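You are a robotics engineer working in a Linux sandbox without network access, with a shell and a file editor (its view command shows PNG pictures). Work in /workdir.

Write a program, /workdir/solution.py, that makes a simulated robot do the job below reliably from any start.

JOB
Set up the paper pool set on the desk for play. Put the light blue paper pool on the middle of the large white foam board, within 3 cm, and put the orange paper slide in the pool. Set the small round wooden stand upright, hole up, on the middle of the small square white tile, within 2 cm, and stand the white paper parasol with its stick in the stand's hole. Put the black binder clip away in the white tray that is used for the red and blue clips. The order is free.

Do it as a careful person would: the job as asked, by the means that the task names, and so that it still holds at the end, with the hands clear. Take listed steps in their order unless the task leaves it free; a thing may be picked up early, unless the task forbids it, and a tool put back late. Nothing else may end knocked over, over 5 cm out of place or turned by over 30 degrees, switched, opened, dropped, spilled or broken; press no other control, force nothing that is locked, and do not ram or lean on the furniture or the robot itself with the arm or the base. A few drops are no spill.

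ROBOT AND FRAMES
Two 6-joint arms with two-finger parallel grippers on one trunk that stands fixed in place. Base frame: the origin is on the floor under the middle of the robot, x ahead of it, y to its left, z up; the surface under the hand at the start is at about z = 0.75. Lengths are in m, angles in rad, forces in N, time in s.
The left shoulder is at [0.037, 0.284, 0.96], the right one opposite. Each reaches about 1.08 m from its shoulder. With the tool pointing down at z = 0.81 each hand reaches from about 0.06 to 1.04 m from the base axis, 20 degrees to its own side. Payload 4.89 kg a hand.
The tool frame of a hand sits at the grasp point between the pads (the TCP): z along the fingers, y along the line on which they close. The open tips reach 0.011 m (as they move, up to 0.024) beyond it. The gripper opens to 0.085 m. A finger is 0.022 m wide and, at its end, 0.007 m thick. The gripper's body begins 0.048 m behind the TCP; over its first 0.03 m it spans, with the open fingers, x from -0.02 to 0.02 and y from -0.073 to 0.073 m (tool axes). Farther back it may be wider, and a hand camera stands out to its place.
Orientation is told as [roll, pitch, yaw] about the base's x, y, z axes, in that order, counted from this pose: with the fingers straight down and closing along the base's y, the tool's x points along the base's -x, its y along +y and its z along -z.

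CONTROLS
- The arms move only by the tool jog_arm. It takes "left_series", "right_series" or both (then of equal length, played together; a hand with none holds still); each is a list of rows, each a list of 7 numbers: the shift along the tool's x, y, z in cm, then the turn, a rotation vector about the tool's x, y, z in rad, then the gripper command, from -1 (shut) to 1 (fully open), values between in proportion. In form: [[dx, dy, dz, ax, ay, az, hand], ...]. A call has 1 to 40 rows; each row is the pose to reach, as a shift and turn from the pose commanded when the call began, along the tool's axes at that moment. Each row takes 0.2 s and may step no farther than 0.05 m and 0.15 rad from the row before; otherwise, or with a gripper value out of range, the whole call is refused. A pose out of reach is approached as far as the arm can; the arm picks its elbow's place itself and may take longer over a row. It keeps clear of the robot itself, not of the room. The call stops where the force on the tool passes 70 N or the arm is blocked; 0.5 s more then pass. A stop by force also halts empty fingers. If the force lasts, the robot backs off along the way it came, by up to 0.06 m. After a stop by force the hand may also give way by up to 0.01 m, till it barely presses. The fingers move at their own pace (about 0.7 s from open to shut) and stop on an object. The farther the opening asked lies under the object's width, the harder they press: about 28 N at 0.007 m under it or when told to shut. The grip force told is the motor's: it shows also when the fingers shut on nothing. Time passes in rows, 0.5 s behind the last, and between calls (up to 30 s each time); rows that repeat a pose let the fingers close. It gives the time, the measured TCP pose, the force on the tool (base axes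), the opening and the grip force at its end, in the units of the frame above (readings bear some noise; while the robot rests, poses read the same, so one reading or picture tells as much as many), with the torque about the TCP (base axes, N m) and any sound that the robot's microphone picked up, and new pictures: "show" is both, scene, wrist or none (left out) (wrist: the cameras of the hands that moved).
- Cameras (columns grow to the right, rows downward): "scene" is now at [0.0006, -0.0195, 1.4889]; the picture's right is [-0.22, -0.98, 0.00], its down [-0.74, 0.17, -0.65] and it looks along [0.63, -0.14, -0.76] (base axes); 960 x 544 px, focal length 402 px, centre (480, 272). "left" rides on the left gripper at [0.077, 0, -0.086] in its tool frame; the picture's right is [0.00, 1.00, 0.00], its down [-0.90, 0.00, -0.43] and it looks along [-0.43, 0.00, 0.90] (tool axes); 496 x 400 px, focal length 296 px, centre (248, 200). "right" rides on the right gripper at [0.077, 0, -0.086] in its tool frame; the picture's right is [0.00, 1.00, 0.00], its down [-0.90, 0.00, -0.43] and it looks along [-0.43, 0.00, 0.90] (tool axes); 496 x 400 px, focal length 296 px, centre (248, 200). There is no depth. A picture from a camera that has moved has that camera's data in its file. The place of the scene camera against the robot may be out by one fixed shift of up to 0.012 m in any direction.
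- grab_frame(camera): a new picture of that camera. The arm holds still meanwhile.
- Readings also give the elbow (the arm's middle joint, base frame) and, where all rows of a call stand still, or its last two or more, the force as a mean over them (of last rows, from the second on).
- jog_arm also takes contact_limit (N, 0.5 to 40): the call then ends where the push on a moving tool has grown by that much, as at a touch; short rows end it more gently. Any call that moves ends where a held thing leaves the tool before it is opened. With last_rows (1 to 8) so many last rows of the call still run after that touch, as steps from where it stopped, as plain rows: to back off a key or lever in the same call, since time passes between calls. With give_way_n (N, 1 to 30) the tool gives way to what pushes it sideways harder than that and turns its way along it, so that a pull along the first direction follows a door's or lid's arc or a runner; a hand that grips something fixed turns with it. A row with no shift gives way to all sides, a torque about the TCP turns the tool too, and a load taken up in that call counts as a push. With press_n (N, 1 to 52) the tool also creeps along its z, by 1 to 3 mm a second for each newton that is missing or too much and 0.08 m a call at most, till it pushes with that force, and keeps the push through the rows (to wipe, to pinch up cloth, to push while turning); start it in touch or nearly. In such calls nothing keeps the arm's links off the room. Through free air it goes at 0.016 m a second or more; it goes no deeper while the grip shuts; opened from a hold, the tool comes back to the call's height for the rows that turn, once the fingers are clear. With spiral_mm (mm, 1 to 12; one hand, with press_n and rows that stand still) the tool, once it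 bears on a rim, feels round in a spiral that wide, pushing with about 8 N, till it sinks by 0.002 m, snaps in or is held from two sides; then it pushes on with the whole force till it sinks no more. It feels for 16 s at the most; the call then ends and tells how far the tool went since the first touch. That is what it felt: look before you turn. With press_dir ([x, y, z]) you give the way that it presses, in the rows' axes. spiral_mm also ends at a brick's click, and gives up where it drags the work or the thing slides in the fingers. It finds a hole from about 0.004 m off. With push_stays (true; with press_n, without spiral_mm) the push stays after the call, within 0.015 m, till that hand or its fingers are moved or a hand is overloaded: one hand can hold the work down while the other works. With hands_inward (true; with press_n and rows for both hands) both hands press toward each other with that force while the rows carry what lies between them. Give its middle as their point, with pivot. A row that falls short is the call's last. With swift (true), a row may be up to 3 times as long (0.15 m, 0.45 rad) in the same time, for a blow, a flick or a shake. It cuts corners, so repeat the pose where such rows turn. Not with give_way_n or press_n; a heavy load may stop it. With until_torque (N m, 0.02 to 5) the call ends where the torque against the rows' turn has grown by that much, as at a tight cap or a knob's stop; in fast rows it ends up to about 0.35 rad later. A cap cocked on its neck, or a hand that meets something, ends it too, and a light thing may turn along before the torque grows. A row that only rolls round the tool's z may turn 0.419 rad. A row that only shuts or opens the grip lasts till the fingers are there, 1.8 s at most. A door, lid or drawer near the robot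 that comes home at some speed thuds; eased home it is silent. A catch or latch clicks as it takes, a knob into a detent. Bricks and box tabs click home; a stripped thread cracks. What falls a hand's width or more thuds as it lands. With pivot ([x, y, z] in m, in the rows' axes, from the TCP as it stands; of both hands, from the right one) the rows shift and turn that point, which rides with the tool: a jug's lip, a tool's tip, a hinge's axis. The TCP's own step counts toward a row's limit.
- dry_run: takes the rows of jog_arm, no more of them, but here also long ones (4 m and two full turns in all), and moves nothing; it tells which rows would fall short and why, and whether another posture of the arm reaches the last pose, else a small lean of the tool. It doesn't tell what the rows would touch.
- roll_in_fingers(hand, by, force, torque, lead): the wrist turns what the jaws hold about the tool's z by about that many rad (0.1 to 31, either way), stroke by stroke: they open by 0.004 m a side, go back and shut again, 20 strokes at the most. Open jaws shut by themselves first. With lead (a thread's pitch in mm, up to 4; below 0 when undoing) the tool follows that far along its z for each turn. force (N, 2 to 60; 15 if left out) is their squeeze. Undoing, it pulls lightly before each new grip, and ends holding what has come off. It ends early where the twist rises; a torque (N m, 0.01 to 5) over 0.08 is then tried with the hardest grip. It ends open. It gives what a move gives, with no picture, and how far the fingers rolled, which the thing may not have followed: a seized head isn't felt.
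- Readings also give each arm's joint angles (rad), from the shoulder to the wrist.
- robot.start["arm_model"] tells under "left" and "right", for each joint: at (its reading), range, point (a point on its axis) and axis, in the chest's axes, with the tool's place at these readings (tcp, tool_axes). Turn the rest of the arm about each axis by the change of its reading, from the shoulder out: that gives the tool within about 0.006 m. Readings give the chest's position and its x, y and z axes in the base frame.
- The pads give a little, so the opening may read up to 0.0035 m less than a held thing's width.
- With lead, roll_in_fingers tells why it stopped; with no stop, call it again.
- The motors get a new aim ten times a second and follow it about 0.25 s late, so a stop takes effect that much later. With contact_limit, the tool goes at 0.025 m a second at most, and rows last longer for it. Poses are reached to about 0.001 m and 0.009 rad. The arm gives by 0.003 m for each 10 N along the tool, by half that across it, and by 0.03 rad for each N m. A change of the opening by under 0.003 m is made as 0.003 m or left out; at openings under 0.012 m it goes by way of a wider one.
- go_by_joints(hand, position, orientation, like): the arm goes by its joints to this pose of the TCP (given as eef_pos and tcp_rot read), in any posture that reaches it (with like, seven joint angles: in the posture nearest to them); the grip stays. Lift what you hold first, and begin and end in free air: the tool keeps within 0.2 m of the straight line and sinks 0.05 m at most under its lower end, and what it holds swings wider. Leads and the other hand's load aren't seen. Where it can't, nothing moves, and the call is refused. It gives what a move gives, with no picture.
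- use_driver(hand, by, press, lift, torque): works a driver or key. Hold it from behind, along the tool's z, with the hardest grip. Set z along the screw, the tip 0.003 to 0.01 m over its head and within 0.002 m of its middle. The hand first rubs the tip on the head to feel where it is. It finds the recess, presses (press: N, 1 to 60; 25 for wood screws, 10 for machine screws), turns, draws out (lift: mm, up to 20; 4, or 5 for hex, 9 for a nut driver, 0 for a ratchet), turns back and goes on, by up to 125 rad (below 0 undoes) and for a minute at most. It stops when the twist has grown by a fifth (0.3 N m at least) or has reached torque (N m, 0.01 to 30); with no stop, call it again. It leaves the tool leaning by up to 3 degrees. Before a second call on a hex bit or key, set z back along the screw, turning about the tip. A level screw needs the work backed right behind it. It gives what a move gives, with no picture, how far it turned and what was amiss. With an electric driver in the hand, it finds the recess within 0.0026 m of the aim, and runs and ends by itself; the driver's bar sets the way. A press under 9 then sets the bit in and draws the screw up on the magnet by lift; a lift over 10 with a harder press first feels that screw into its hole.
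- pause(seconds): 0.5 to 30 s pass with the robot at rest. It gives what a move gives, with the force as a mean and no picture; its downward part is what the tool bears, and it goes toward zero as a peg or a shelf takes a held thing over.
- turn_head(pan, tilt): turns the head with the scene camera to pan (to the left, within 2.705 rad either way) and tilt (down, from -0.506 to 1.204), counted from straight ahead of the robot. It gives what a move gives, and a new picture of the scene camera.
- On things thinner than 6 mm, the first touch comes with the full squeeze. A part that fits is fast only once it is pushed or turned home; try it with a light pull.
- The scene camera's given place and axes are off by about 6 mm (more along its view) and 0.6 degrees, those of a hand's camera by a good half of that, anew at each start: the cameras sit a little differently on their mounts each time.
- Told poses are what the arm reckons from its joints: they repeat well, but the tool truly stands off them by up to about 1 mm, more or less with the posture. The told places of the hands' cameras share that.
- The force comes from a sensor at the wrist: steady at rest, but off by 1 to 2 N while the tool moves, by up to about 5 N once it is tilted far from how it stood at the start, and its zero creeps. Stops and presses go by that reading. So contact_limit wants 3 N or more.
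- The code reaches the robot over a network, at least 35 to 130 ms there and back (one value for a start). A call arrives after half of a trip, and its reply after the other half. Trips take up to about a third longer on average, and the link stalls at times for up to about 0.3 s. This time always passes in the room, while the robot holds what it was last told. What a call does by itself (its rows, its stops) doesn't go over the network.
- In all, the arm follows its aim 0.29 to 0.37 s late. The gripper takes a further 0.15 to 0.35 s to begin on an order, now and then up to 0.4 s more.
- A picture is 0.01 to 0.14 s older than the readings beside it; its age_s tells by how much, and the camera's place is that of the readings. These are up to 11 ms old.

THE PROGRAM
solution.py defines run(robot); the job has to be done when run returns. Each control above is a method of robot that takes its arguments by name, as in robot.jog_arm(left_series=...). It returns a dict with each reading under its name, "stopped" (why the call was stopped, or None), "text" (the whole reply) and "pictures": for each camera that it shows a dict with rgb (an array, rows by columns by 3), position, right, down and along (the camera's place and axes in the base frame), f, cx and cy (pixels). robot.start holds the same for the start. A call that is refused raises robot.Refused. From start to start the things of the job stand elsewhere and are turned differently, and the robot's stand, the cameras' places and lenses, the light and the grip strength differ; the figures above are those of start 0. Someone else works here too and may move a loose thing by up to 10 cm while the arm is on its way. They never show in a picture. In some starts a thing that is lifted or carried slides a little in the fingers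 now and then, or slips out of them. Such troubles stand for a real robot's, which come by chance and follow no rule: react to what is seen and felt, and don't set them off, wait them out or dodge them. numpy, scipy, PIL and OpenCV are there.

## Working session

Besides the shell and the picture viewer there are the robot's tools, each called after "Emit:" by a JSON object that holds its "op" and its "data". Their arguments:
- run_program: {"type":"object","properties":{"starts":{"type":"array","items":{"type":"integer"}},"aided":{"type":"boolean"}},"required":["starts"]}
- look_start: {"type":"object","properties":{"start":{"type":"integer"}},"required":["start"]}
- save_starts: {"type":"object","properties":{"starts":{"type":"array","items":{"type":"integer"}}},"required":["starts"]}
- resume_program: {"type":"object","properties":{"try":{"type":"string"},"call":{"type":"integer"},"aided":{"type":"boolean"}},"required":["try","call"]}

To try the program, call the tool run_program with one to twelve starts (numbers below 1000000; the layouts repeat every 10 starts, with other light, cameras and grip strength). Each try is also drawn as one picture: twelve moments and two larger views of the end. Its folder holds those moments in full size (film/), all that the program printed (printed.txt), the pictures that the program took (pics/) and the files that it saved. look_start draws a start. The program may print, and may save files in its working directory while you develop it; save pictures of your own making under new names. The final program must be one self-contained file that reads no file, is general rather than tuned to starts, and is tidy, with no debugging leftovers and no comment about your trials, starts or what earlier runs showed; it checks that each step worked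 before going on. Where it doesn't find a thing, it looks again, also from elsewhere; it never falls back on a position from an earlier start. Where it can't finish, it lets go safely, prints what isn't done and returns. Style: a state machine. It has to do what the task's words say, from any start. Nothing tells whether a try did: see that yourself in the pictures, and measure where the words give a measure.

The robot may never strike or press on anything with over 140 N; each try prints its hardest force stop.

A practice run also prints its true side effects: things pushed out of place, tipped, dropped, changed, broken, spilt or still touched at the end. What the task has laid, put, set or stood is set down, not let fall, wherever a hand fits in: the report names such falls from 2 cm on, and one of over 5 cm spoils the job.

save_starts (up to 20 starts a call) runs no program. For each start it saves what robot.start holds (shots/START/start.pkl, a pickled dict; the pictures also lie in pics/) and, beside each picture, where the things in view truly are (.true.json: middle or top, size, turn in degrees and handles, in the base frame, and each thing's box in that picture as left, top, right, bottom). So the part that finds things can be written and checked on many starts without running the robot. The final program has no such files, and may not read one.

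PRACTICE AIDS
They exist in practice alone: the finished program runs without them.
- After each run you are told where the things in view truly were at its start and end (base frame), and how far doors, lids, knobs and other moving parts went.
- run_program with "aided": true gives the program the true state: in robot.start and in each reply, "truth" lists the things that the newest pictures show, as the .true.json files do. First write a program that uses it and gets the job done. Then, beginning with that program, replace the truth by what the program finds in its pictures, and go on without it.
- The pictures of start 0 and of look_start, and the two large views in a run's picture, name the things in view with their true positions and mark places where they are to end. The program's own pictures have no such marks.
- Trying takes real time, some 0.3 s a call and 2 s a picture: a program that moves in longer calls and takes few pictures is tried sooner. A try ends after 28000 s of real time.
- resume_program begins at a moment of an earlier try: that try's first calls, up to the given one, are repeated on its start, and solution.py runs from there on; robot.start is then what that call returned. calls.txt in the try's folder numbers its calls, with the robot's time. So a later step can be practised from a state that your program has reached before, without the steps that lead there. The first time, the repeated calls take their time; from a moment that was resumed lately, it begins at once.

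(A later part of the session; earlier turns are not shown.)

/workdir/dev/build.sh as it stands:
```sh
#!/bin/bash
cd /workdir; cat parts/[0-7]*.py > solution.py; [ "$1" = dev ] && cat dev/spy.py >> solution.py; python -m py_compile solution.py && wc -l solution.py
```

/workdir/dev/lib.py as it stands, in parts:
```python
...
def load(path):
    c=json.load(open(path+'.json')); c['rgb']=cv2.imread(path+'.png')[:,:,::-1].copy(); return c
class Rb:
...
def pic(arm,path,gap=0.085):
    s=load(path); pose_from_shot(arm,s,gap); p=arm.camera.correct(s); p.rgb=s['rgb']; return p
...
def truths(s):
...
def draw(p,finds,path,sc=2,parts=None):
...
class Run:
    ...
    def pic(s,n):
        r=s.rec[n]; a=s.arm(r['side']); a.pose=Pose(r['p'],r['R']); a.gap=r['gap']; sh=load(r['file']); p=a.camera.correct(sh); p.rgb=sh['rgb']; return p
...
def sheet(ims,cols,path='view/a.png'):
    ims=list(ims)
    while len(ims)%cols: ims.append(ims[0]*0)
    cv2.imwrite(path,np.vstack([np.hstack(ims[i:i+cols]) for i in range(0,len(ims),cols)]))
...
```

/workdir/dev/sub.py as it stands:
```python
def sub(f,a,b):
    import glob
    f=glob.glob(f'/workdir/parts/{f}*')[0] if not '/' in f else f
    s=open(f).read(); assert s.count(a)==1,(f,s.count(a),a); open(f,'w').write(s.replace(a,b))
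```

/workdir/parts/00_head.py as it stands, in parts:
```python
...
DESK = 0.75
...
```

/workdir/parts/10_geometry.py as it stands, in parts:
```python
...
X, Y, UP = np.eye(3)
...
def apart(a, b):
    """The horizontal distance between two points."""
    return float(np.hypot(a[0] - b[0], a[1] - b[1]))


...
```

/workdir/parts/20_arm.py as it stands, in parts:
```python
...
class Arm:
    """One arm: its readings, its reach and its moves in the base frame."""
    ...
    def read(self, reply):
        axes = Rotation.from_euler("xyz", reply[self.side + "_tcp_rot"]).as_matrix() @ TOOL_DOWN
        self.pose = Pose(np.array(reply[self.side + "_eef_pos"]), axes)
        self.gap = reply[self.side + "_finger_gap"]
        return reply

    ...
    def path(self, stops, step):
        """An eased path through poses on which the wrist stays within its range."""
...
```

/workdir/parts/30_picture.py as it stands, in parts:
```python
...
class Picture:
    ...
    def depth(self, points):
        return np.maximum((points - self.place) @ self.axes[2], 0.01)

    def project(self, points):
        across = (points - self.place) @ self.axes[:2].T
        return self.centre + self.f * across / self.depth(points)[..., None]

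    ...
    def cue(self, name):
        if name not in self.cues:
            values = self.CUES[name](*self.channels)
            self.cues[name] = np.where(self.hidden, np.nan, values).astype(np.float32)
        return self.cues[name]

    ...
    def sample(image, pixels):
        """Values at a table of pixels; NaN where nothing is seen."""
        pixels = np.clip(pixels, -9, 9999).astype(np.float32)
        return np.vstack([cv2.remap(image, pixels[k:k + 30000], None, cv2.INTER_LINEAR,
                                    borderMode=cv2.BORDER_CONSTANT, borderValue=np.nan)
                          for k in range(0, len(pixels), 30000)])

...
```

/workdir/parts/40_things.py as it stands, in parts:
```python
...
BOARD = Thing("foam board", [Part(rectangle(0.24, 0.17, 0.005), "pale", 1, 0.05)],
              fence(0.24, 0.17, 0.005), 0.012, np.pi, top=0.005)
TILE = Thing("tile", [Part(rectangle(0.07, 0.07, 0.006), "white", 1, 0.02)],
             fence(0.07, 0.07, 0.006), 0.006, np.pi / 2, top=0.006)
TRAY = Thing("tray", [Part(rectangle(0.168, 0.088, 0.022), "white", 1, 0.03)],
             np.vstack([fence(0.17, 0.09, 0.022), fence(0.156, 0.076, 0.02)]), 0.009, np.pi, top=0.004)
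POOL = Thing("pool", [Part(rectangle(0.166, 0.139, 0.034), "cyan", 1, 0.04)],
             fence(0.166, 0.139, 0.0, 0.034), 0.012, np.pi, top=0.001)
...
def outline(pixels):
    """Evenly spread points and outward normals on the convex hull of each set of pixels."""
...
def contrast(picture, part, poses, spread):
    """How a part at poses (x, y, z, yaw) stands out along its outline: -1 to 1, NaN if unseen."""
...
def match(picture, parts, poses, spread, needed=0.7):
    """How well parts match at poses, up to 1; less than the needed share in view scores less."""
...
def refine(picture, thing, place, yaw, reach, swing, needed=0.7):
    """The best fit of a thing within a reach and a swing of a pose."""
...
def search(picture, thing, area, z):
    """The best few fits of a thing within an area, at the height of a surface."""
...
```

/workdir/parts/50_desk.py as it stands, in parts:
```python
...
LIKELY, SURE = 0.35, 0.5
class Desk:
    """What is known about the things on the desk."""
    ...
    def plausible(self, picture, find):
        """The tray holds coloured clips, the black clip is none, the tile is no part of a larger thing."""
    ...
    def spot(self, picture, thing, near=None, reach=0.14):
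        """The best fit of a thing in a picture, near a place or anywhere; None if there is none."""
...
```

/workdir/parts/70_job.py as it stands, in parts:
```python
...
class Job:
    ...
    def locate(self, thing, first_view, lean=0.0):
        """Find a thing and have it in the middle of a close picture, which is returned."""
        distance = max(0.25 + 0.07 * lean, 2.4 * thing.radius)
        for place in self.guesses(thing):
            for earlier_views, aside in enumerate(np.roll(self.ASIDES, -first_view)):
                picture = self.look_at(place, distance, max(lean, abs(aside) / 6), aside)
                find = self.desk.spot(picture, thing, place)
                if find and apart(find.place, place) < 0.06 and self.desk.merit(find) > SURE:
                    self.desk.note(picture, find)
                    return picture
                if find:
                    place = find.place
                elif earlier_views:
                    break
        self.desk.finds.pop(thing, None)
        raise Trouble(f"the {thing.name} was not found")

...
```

View /workdir/view/a.png

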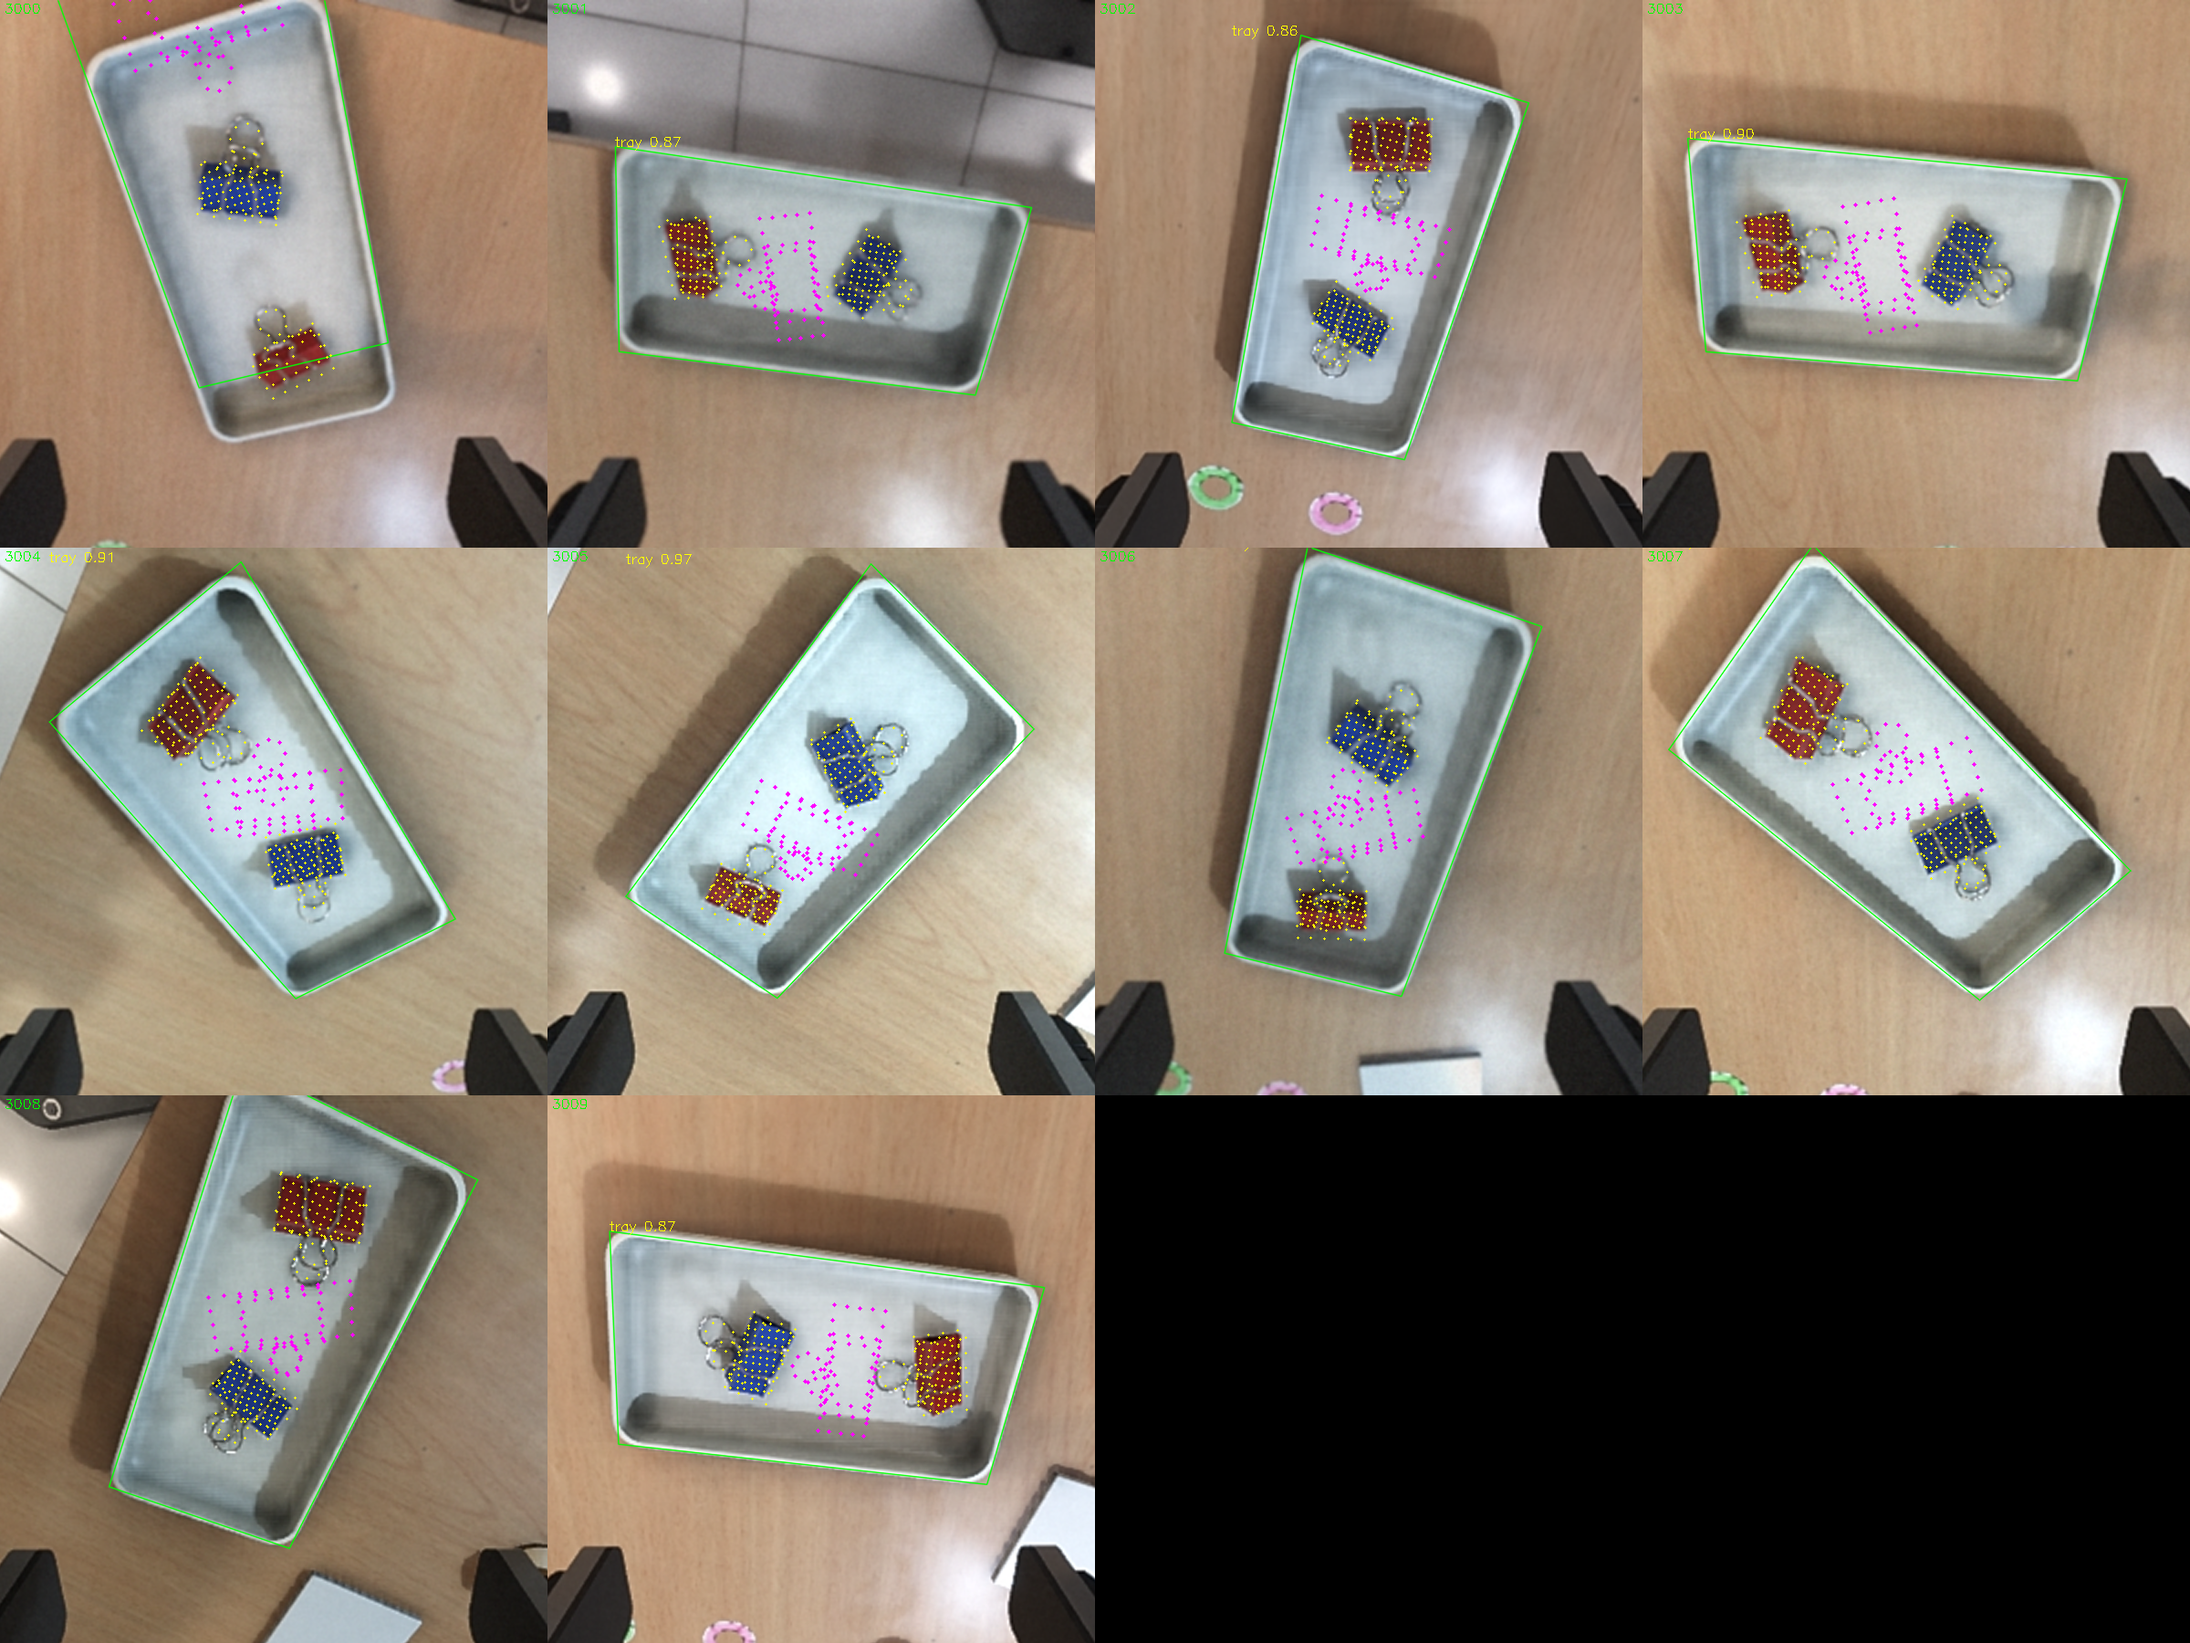

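```bash
cd /workdir && cat > dev/tray2.py <<'EOF'
exec(open('dev/lib.py').read())
s=3000; rb=Rb(s); a=Arm(rb,'right'); T=truths(0)
ims=[]
for k in ('004_right','091_right','118_right','148_right'):
    p=pic(a,f'runs/012_start3000/pics/{k}')
    t=T[TRAY]
    fs=search(p,TRAY,t.place[:2]+[[-.14],[.14]],DESK)
    print(k,[(np.round(1000*(f.place-t.place))[:2].tolist(),round(f.score,2)) for f in fs])
    f=refine(p,TRAY,t.place,t.yaw,0.004,0.05); print('  true',np.round(1000*(f.place-t.place)),f.score)
    for sp in (0.0012,0.0048,0.005,0.009):
        print('  ',sp,[round(float(match(p,TRAY.parts,np.r_[g.place,g.yaw][None],sp)[0]),2) for g in [f,t]+fs])
    print('  ',np.round(contrast(p,TRAY.parts[0],np.r_[f.place,f.yaw][None],0.005)[0],1))
    print('  ',np.round(contrast(p,TRAY.parts[0],np.r_[fs[0].place,fs[0].yaw][None],0.005)[0],1))
    ims.append(draw(p,fs,None,1))
    c=np.nan_to_num(p.cue('white'))*120; ims.append(cv2.cvtColor(c.astype(np.uint8),cv2.COLOR_GRAY2BGR))
sheet(ims,4)
EOF
python dev/tray2.py; ls dev shots runs
```

```text
004_right [([3.0, 2.0], np.float64(0.97)), ([-11.0, -5.0], np.float64(0.72)), ([-27.0, -13.0], np.float64(0.7))]
  true [3. 2. 0.] 0.9665720222172913
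   0.0012 [0.87, 0.81, 0.87, 0.68, 0.58]
   0.0048 [0.98, 0.92, 0.98, 0.82, 0.75]
   0.005 [0.98, 0.92, 0.98, 0.81, 0.75]
   0.009 [0.91, 0.9, 0.91, 0.62, 0.74]
   [1.  0.9 0.9 1.  1.  1.  1.  1.  1.  1.  1.  1.  1.  1.  1.  1.  nan nan nan nan nan nan nan nan nan 1.  1.  1.  1.  1.  1.  1.  1.  1.  0.9 1. ]
   [1.  0.9 0.9 1.  1.  1.  1.  1.  1.  1.  1.  1.  1.  1.  1.  1.  nan nan nan nan nan nan nan nan nan 1.  1.  1.  1.  1.  1.  1.  1.  1.  0.8 1. ]
091_right [([1.0, 1.0], np.float64(0.65)), ([-29.0, -14.0], np.float64(0.81)), ([-40.0, -19.0], np.float64(0.62))]
  true [0. 1. 0.] 0.6518269800087985
   0.0012 [0.79, 0.77, 0.79, 0.68, 0.57]
   0.0048 [0.84, 0.82, 0.84, 0.84, 0.68]
   0.005 [0.83, 0.81, 0.83, 0.84, 0.68]
   0.009 [0.77, 0.77, 0.77, 0.82, 0.71]
   [-0.1 -0.3  0.1  0.3  0.7  1.   1.   1.   1.   1.   1.   1.   1.   1.   1.   1.   1.   1.   1.   1.   1.   1.   nan  nan  1.   1.   1.   1.   1.   1.   1.   1.   1.   0.9  0.6  0.4]
   [-0.1 -0.2  0.1  0.3  0.7  1.   1.   1.   1.   1.   1.   1.   1.   1.   1.   1.   1.   1.   1.   1.   1.   1.   nan  nan  1.   1.   1.   1.   1.   1.   1.   1.   1.   0.9  0.6  0.3]
118_right [([0.0, 1.0], np.float64(0.5)), ([-42.0, -20.0], np.float64(0.55)), ([-53.0, -25.0], np.float64(0.56)), ([53.0, 28.0], np.float64(0.38))]
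  true [0. 1. 0.] 0.48764643503559957
   0.0012 [0.68, 0.68, 0.67, 0.49, 0.51, 0.33]
   0.0048 [0.77, 0.73, 0.77, 0.64, 0.63, 0.51]
   0.005 [0.76, 0.73, 0.77, 0.64, 0.63, 0.51]
   0.009 [0.73, 0.73, 0.73, 0.66, 0.61, 0.51]
   [-0.7 -0.8 -0.3 -0.1  0.5  1.   0.9  1.   1.   1.   1.   1.   1.   1.   1.   1.   1.   1.   1.   1.   1.   1.   1.   1.   1.   1.   1.   1.   1.   1.   1.   1.   0.9  0.8  0.2  0.2]
   [-0.7 -0.8 -0.4 -0.1  0.5  1.   0.9  1.   1.   1.   1.   1.   1.   1.   1.   1.   1.   1.   1.   1.   1.   1.   1.   1.   1.   1.   1.   1.   1.   1.   1.   1.   0.9  0.8  0.3  0.4]
148_right [([1.0, 1.0], np.float64(0.64)), ([-29.0, -14.0], np.float64(0.81)), ([-50.0, -24.0], np.float64(0.55))]
  true [1. 1. 0.] 0.62955166412627
   0.0012 [0.79, 0.77, 0.79, 0.69, 0.51]
   0.0048 [0.83, 0.81, 0.83, 0.84, 0.59]
   0.005 [0.82, 0.81, 0.82, 0.84, 0.6]
   0.009 [0.78, 0.78, 0.78, 0.82, 0.51]
   [-0.  -0.3  0.1  0.2  0.8  1.   1.   1.   1.   1.   1.   1.   1.   1.   1.   1.   1.   1.   1.   1.   1.   1.   nan  nan  1.   1.   1.   1.   1.   1.   1.   1.   1.   0.9  0.4  0.1]
   [-0.  -0.3  0.1  0.2  0.8  1.   1.   1.   1.   1.   1.   1.   1.   1.   1.   1.   1.   1.   1.   1.   1.   1.   nan  nan  1.   1.   1.   1.   1.   1.   1.   1.   0.9  0.9  0.5  0.2]
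dev:
base.py
build.sh
cue.py
drop.py
ends.py
ev1.py
ev2.py
ev3.py
exp.py
geo.py
head.py
jumps.py
lib.py
marg.py
mock.py
mont.py
plan.py
plan2.py
show.py
spy.py
sub.py
t1.py
t10.py
t2.py
t3.py
t4.py
t5.py
t6.py
t7.py
t8.py
t9.py
tray2.py
trayspot.py

runs:
002_start0
003_start0
004_start0
005_start0
006_start0
007_start101
007_start204
007_start308
008_start1002
008_start1003
008_start1005
008_start1006
008_start1007
008_start1009
008_start1010
008_start1021
008_start1034
008_start1048
009_start2000
009_start2001
009_start2002
009_start2004
009_start2007
009_start2008
011_start2001
011_start2002
011_start2003
011_start2004
011_start2007
011_start2008
012_start3000
012_start3001
012_start3002
012_start3003
012_start3004
012_start3005
012_start3006
012_start3007
012_start3008
012_start3009

shots:
0
1
10
11
12
13
14
15
16
17
18
19
2
3
3000
3001
3002
3003
3004
3005
3006
3007
3008
3009
4
5
6
7
8
9
```

View /workdir/view/a.png

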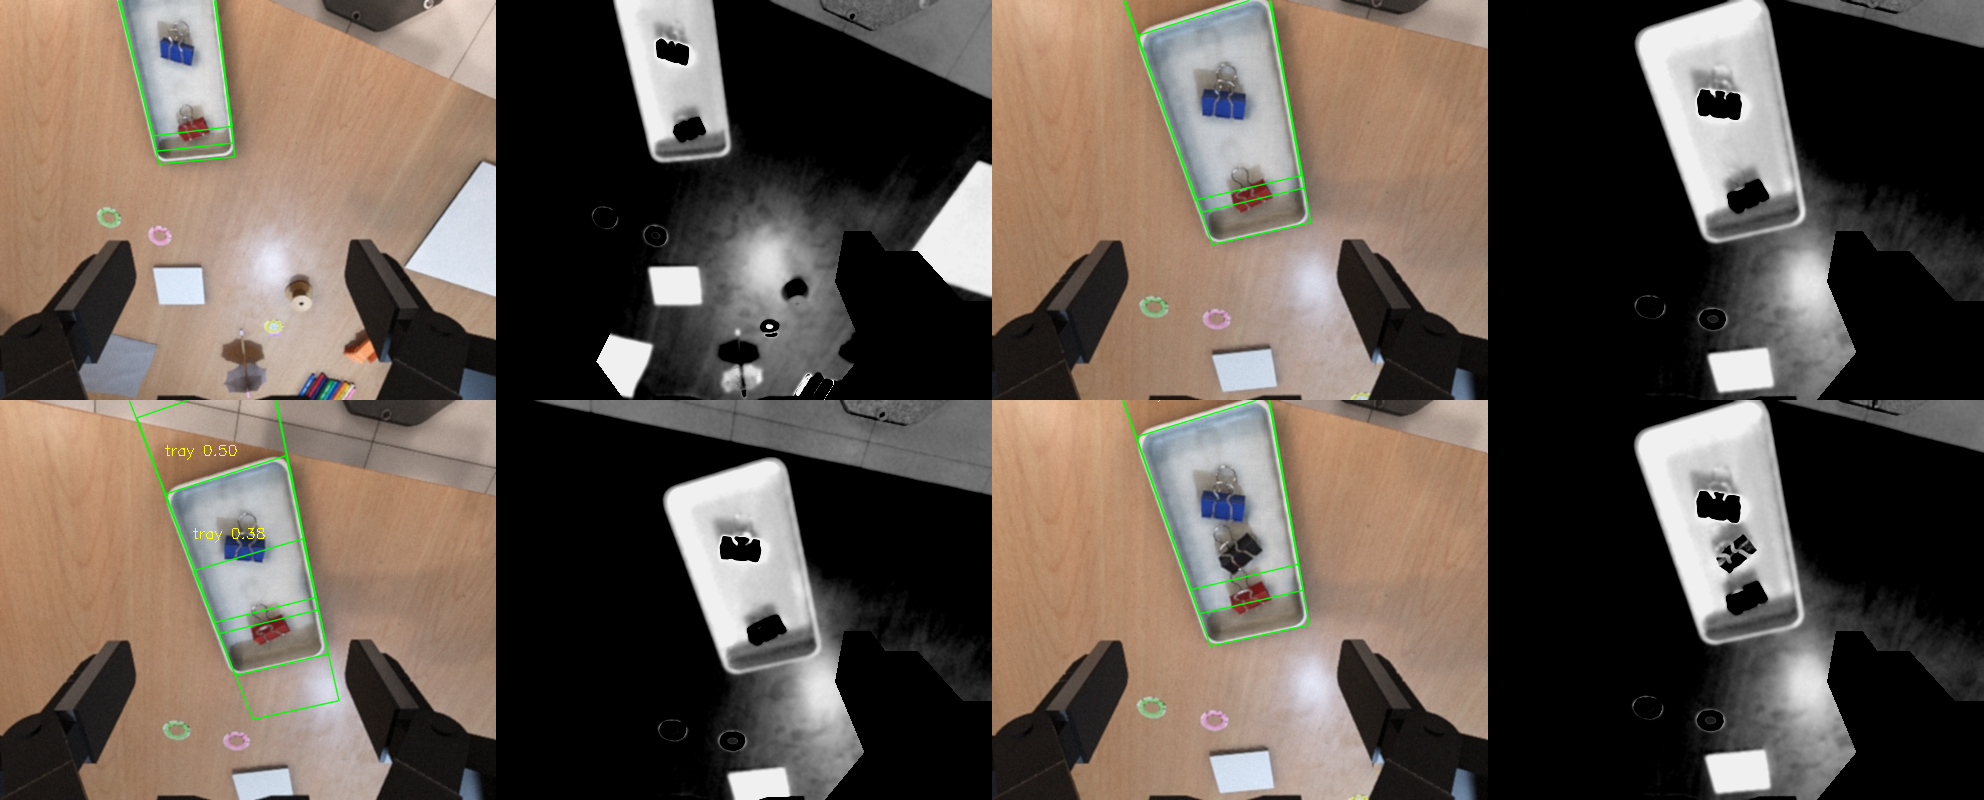

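```bash
cd /workdir && nproc && ls runs/008_start1002 runs/011_start2001 runs/007_start101 && cat > dev/evbase.py <<'EOF'
import sys
exec(open('dev/lib.py').read())
from multiprocessing import Pool
variant=sys.argv[1] if len(sys.argv)>1 else 'A'
if os.path.exists(f'dev/var_{variant}.py'): exec(open(f'dev/var_{variant}.py').read())
def job(d0):
    s=int(d0.split('start')[1])
    rb=Rb(d0+'/start.pkl') if os.path.exists(d0+'/start.pkl') else Rb(s)
    arms={k:Arm(rb,k) for k in('left','right')}
    T=truths(s%10); out=[]
    for f in sorted(glob.glob(d0+'/pics/*.png')):
        if '/000_' in f or 'scene' in f: continue
        side=f[:-4].split('_')[-1]; c=json.load(open(f[:-4]+'.json'))
        if c['position'][2]<0.95: continue
        p=None
        for th in (TRAY,BOARD,TILE):
            t=T[th]; v=t.place-np.array(c['position']); z=v@c['along']
            u=np.array([v@c['right'],v@c['down']])/z*c['f']+[248,200]
            if z<0.15 or abs(u[0]-248)>110 or abs(u[1]-150)>70: continue
            if th is BOARD and int(os.path.basename(f).split('_')[0])>22: continue
            if p is None: p=pic(arms[side],f[:-4])
            d=Desk(); d.finds={k:T[k] for k in (BOARD,TRAY) if k is not th}
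            fs=[g for g in search(p,th,t.place[:2]+[[-.14],[.14]],DESK) if d.plausible(p,g)]
            good=[g for g in fs if apart(g.place,t.place)<0.009]; bad=[g for g in fs if apart(g.place,t.place)>=0.009]
            g=max(good,key=lambda g:g.score,default=None)
            out.append((th.name,f,g.score if g else 0,apart(g.place,t.place) if g else np.nan,max([b.score for b in bad],default=0),z))
    return out
if __name__=='__main__':
    runs=[r for r in sorted(glob.glob('runs/0*')) if r[5:8]>='007']
    with Pool(os.cpu_count()) as P: res=sum(P.map(job,runs,1),[])
    pickle.dump(res,open(f'view/evbase_{variant}.pkl','wb'))
    for n in ('tray','foam board','tile'):
        r=[x for x in res if x[0]==n]; a=np.array([x[2:] for x in r])
        print(variant,n,len(r),'true score p0/5/50',np.round(np.percentile(a[:,0],[0,5,50]),2),'err mm p50/95/100',np.round(1000*np.nanpercentile(a[:,1],[50,95,100]),1),'margin p0/5/50',np.round(np.percentile(a[:,0]-a[:,2],[0,5,50]),2),'wrong&sure',int(((a[:,2]>a[:,0])&(a[:,2]>.5)).sum()),'true<SURE',int((a[:,0]<.5).sum()))
        for x in sorted(r,key=lambda x:x[2]-x[4])[:6]: print('     ',x[1],round(x[2],2),round(x[4],2),round(x[5],2))
EOF
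cat > dev/var_B.py <<'EOF'
def contrast(picture, part, poses, spread):
    spin = Rotation.from_rotvec(poses[:, 3:] * UP).as_matrix()
    points = poses[:, None, :3] + part.corners @ spin.transpose(0, 2, 1)
    edge, normal = outline(picture.project(points))
    scale = picture.f / picture.depth(points.mean(1))[:, None, None]
    outward = np.maximum(spread * scale, 1.5)
    inward = np.minimum(outward, part.half * scale)
    cue = picture.cue(part.cue)
    inner, outer = picture.sample(cue, edge - inward * normal), picture.sample(cue, edge + outward * normal)
    if part.half>=0.02: inner=np.maximum(inner,picture.sample(cue, edge - np.minimum(inward,1.5) * normal))
    return np.tanh(1.6 * (inner - outer))
EOF
export OMP_NUM_THREADS=1 OPENBLAS_NUM_THREADS=1; time python dev/evbase.py A; time python dev/evbase.py B
```

```text
2
runs/007_start101:
calls.txt
film
film.png
log.txt
pics
printed.txt
rec.pkl
solution.py
start.pkl

runs/008_start1002:
calls.txt
film
film.png
log.txt
pics
printed.txt
rec.pkl
solution.py
start.pkl

runs/011_start2001:
calls.txt
film
film.png
log.txt
pics
printed.txt
rec.pkl
solution.py
start.pkl
A tray 190 true score p0/5/50 [0.   0.   0.89] err mm p50/95/100 [1.6 3.  4.5] margin p0/5/50 [-0.98 -0.62  0.44] wrong&sure 15 true<SURE 12
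      runs/009_start2004/pics/190_left.png 0 0.98 0.23
      runs/009_start2004/pics/148_right.png 0 0.87 0.36
      runs/009_start2004/pics/144_right.png 0 0.84 0.24
      runs/009_start2004/pics/146_right.png 0 0.79 0.23
      runs/009_start2004/pics/142_right.png 0 0.72 0.25
      runs/009_start2004/pics/160_right.png 0 0.7 0.25
A foam board 70 true score p0/5/50 [0.63 0.66 0.86] err mm p50/95/100 [1.4 3.  3.5] margin p0/5/50 [0.31 0.34 0.86] wrong&sure 0 true<SURE 0
      runs/008_start1009/pics/014_left.png 0.63 0.32 0.4
      runs/012_start3005/pics/014_left.png 0.63 0.31 0.4
      runs/009_start2004/pics/014_left.png 0.65 0.32 0.39
      runs/011_start2004/pics/014_left.png 0.65 0.32 0.39
      runs/012_start3007/pics/014_left.png 0.67 0.33 0.4
      runs/009_start2007/pics/014_left.png 0.69 0.33 0.4
A tile 412 true score p0/5/50 [0.   0.15 0.69] err mm p50/95/100 [2.2 4.8 6.8] margin p0/5/50 [-0.37 -0.03  0.5 ] wrong&sure 1 true<SURE 120
      runs/011_start2003/pics/203_right.png 0 0.37 0.28
      runs/008_start1003/pics/163_right.png 0 0.34 0.28
      runs/009_start2007/pics/312_right.png 0 0.33 0.28
      runs/009_start2007/pics/301_right.png 0 0.32 0.28
      runs/008_start1003/pics/176_right.png 0 0.32 0.28
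      runs/011_start2003/pics/299_right.png 0 0.32 0.28
B tray 190 true score p0/5/50 [0.   0.   0.95] err mm p50/95/100 [1.5 3.  4.5] margin p0/5/50 [-0.98 -0.73  0.54] wrong&sure 11 true<SURE 11
      runs/009_start2004/pics/190_left.png 0 0.98 0.23
      runs/009_start2004/pics/144_right.png 0 0.94 0.24
      runs/009_start2004/pics/148_right.png 0 0.93 0.36
      runs/009_start2004/pics/146_right.png 0 0.89 0.23
      runs/009_start2004/pics/142_right.png 0 0.87 0.25
      runs/009_start2004/pics/160_right.png 0 0.87 0.25
B foam board 70 true score p0/5/50 [0.63 0.66 0.86] err mm p50/95/100 [1.4 3.  3.5] margin p0/5/50 [0.31 0.33 0.86] wrong&sure 0 true<SURE 0
      runs/008_start1009/pics/014_left.png 0.63 0.32 0.4
      runs/012_start3005/pics/014_left.png 0.64 0.31 0.4
      runs/009_start2004/pics/014_left.png 0.65 0.32 0.39
      runs/011_start2004/pics/014_left.png 0.65 0.32 0.39
      runs/012_start3007/pics/014_left.png 0.67 0.33 0.4
      runs/009_start2007/pics/014_left.png 0.69 0.33 0.4
B tile 412 true score p0/5/50 [0.22 0.41 0.73] err mm p50/95/100 [2.2 4.7 6.5] margin p0/5/50 [-0.05  0.12  0.59] wrong&sure 0 true<SURE 63
      runs/012_start3000/pics/210_right.png 0.26 0.31 0.28
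      runs/012_start3000/pics/222_right.png 0.26 0.31 0.28
      runs/011_start2007/pics/300_right.png 0.34 0.36 0.28
      runs/011_start2003/pics/203_right.png 0.4 0.4 0.28
      runs/012_start3003/pics/174_right.png 0.36 0.36 0.28
      runs/011_start2007/pics/307_right.png 0.52 0.51 0.23
real	1m5.314s
user	2m4.194s
sys	0m3.646s

real	1m13.691s
user	2m21.039s
sys	0m3.152s
```

```bash
cd /workdir && cat dev/sub.py && python - <<'EOF'
exec(open('dev/sub.py').read())
sub('40','''    inner, outer = picture.sample(cue, edge - inward * normal), picture.sample(cue, edge + outward * normal)
    return np.tanh(1.6 * (inner - outer))''','''    inner, outer = picture.sample(cue, edge - inward * normal), picture.sample(cue, edge + outward * normal)
    if part.half >= 0.02:       # a broad part may be shaded within, so its very edge counts too
        inner = np.maximum(inner, picture.sample(cue, edge - 1.5 * normal))
    return np.tanh(1.6 * (inner - outer))''')
sub('70','distance = max(0.25 + 0.07 * lean, 2.4 * thing.radius)','distance = max(0.25 + 0.07 * lean, 0.14 + 1.5 * thing.radius)')
EOF
python - <<'EOF'
import pickle,numpy as np
for v in 'AB':
    r=[x for x in pickle.load(open(f'view/evbase_{v}.pkl','rb')) if x[0]=='tray' and '009_start2004' not in x[1]]
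    print(v,len(r)); 
    for x in sorted(r,key=lambda x:x[2]-x[4])[:8]: print('   ',x[1],round(x[2],2),round(x[4],2))
EOF
grep -n -i "tray" runs/009_start2004/log.txt | head -20
cat > dev/evpool.py <<'EOF'
import sys
exec(open('dev/lib.py').read())
from multiprocessing import Pool
new=contrast
def old(picture, part, poses, spread): return new(picture, part._replace(half=min(part.half,0.0199)), poses, spread)
def job(d0):
    global contrast
    s=int(d0.split('start')[1])
    rb=Rb(d0+'/start.pkl') if os.path.exists(d0+'/start.pkl') else Rb(s)
    arms={k:Arm(rb,k) for k in('left','right')}
    T=truths(s%10); out=[]
    for f in sorted(glob.glob(d0+'/pics/*.png')):
        if '/000_' in f or 'scene' in f or int(os.path.basename(f).split('_')[0])>60: continue
        side=f[:-4].split('_')[-1]; c=json.load(open(f[:-4]+'.json'))
        if c['position'][2]<0.95: continue
        p=pic(arms[side],f[:-4]); row=[]
        for contrast in (old,new):
            d=Desk(); d.finds={BOARD:T[BOARD]}
            row.append(d.spot(p,POOL))
        out.append((f,*[(g.place,g.score) if g else None for g in row]))
    return out
if __name__=='__main__':
    runs=[r for r in sorted(glob.glob('runs/0*')) if r[5:8]>='008']
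    with Pool(2) as P: res=sum(P.map(job,runs,1),[])
    both=[r for r in res if r[1] and r[2]]
    d=np.array([apart(r[1][0],r[2][0]) for r in both]); ds=np.array([r[2][1]-r[1][1] for r in both])
    print(len(res),len(both),'shift mm',np.round(1000*np.percentile(d,[50,95,100]),1),'dscore',np.round(np.percentile(ds,[0,5,50,95,100]),2))
    for r in res:
        if bool(r[1])!=bool(r[2]) or (r[1] and apart(r[1][0],r[2][0])>0.004): print(r)
EOF
export OMP_NUM_THREADS=1 OPENBLAS_NUM_THREADS=1; time python dev/evpool.py
```

```text
def sub(f,a,b):
    import glob
    f=glob.glob(f'/workdir/parts/{f}*')[0] if not '/' in f else f
    s=open(f).read(); assert s.count(a)==1,(f,s.count(a),a); open(f,'w').write(s.replace(a,b))
A 172
    runs/012_start3000/pics/148_right.png 0.64 0.81
    runs/012_start3000/pics/091_right.png 0.65 0.81
    runs/012_start3000/pics/216_right.png 0.46 0.52
    runs/012_start3000/pics/118_right.png 0.5 0.56
    runs/008_start1010/pics/079_right.png 0.78 0.75
    runs/008_start1010/pics/171_right.png 0.77 0.73
    runs/008_start1010/pics/103_right.png 0.77 0.73
    runs/011_start2002/pics/293_right.png 0.74 0.69
B 172
    runs/009_start2002/pics/273_right.png 0.95 0.84
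    runs/011_start2007/pics/118_right.png 0.87 0.74
    runs/012_start3000/pics/091_right.png 0.95 0.82
    runs/012_start3000/pics/148_right.png 0.94 0.81
    runs/008_start1002/pics/115_right.png 0.95 0.78
    runs/008_start1002/pics/092_right.png 0.95 0.78
    runs/011_start2002/pics/293_right.png 0.96 0.78
    runs/011_start2002/pics/151_right.png 0.95 0.78
4:   6.4      spot  tray 0.91 (0.539 -0.283 0.750)  158 err 1 -0
128: 127.2      spot  tray 0.91 (0.538 -0.280 0.750)  159 err -0 3
158: 158.9      spot  tray 0.91 (0.538 -0.280 0.750)  158 err -0 3
190: 196.6      spot  tray 0.72 (0.560 -0.299 0.750)    7 err 1 -1
228: 273.3      spot  tray 0.98 (0.559 -0.295 0.750)    7 err -0 3
302 184 shift mm [0.  0.  2.1] dscore [0.   0.   0.   0.   0.03]
real	0m27.377s
user	0m49.888s
sys	0m2.661s
```

```bash
cd /workdir && sed -n 150,200p runs/009_start2004/log.txt | cut -c1-170; cat runs/009_start2004/printed.txt
```

```text
 152.5   DROP black clip at 0.94 [ 0.559 -0.256  0.812]
 152.5   TROUBLE carry test drop
 152.5 RECOVER black clip
 152.5 RELEASE black clip
 153.5       jog#88 left 1 [0.5586, -0.2563, 0.8124] gap 0.0482 0.1 F [-0.4, 0.2, 1.0]  
 154.4       jog#89 left 1 [0.5586, -0.2563, 0.8124] gap 0.0482 0.0 F [-0.3, 0.4, 1.0]  
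 156.3 INSPECT black clip
 158.9    pic 092_left
 158.9      spot  tray 0.91 (0.538 -0.280 0.750)  158 err -0 3
 158.9      spot black clip none
 158.9 PICK black clip
 161.0    pic 094_left
 161.0      spot black clip none
 164.3    pic 096_left
 164.3      spot black clip none
 167.6    pic 098_left
 176.6    pic 101_right
 176.6      spot  black clip 0.55 (0.547 -0.255 0.754)  397 err 1 10 yawerr 90
 179.3    pic 103_right
 179.3      spot  black clip 0.46 (0.547 -0.255 0.754)  185 err 1 10 yawerr -122
 179.3      plan right cost 5.93 goal [ 0.521 -0.273  0.754] 
 182.4    pic 105_right
 182.4      still black clip 0.44 (0.550 -0.255 0.754)  186 err 4 10 yawerr -121
 184.8       jog#106 right 8 [0.5495, -0.2549, 0.8098] gap 0.0443 0.0 F [0.3, 0.8, 0.3]  
 184.8      feel left 0.4
 184.8    pic 107_right
 184.8      still black clip 0.56 (0.551 -0.255 0.754)  188 err 5 10 yawerr -119
 187.2       jog#108 right 7 [0.5499, -0.255, 0.782] gap 0.0443 0.1 F [0.8, -0.3, 1.6] stopped in row 7 (right hand): the force on the tool changed by as much as was aske
 187.2      feel left 2.1
 187.2    pic 109_right
 187.2      still black clip 0.61 (0.554 -0.260 0.754)  172 err 8 5 yawerr -135
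 188.9       jog#110 right 1 [0.5501, -0.256, 0.7818] gap 0.0029 22.5 F [0.2, -0.2, 0.3]  
 189.8       jog#111 right 1 [0.5501, -0.256, 0.7818] gap 0.0029 22.1 F [0.6, 0.1, -0.2]  
 189.8   TROUBLE pick the jaws did not take the black clip
 189.8 RECOVER black clip
 189.8 RELEASE black clip
 191.3       jog#112 right 1 [0.55, -0.256, 0.7818] gap 0.0439 0.0 F [0.0, 0.6, -0.3]  
 192.3       jog#113 right 1 [0.55, -0.256, 0.7818] gap 0.0439 0.0 F [-0.1, 0.9, -0.2]  
 194.2 INSPECT black clip
 196.6    pic 116_right
 196.6      spot  tray 0.72 (0.560 -0.299 0.750)    7 err 1 -1
 196.6      spot black clip none
 196.6 PICK black clip
 198.5    pic 118_right
 198.5      spot black clip none
 202.0    pic 120_right
 202.0      spot black clip none
 205.6    pic 122_right
 208.5    pic 124_right
 208.5      spot  black clip 0.42 (0.513 -0.272 0.754)  157 err -6 4 yawerr 134
 211.3    pic 126_right
CARRY: test drop
CARRY: test drop
PICK: the jaws did not take the black clip
PICK: the black clip was not found
CARRY: test drop
CARRY: test drop
INSERT: the other camera cannot get a view of the hole
INSERT: the other camera cannot get a view of the hole
done: put the pool on the middle of the board
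done: put the slide in the pool
NOT done: put the black clip in the tray
done: set the stand upright on the middle of the tile
NOT done: stand the parasol in the stand's hole
```

```bash
cd /workdir && dev/build.sh && export OMP_NUM_THREADS=1 && time python dev/mock.py 6 0.05 1 2>&1 | tail -8
```

```text
1368 solution.py
1 PICK: the jaws did not take the slide
1 PICK: the left arm did not arrive: stopped
1 PICK: the parasol is no longer where it was seen
1 PICK: the pool is no longer where it was seen
1 PICK: the stand is no longer where it was seen
1 SET_DOWN: the stand met something above its place
6 all done
0 still holding
real	0m17.211s
user	0m17.095s
sys	0m0.088s
```

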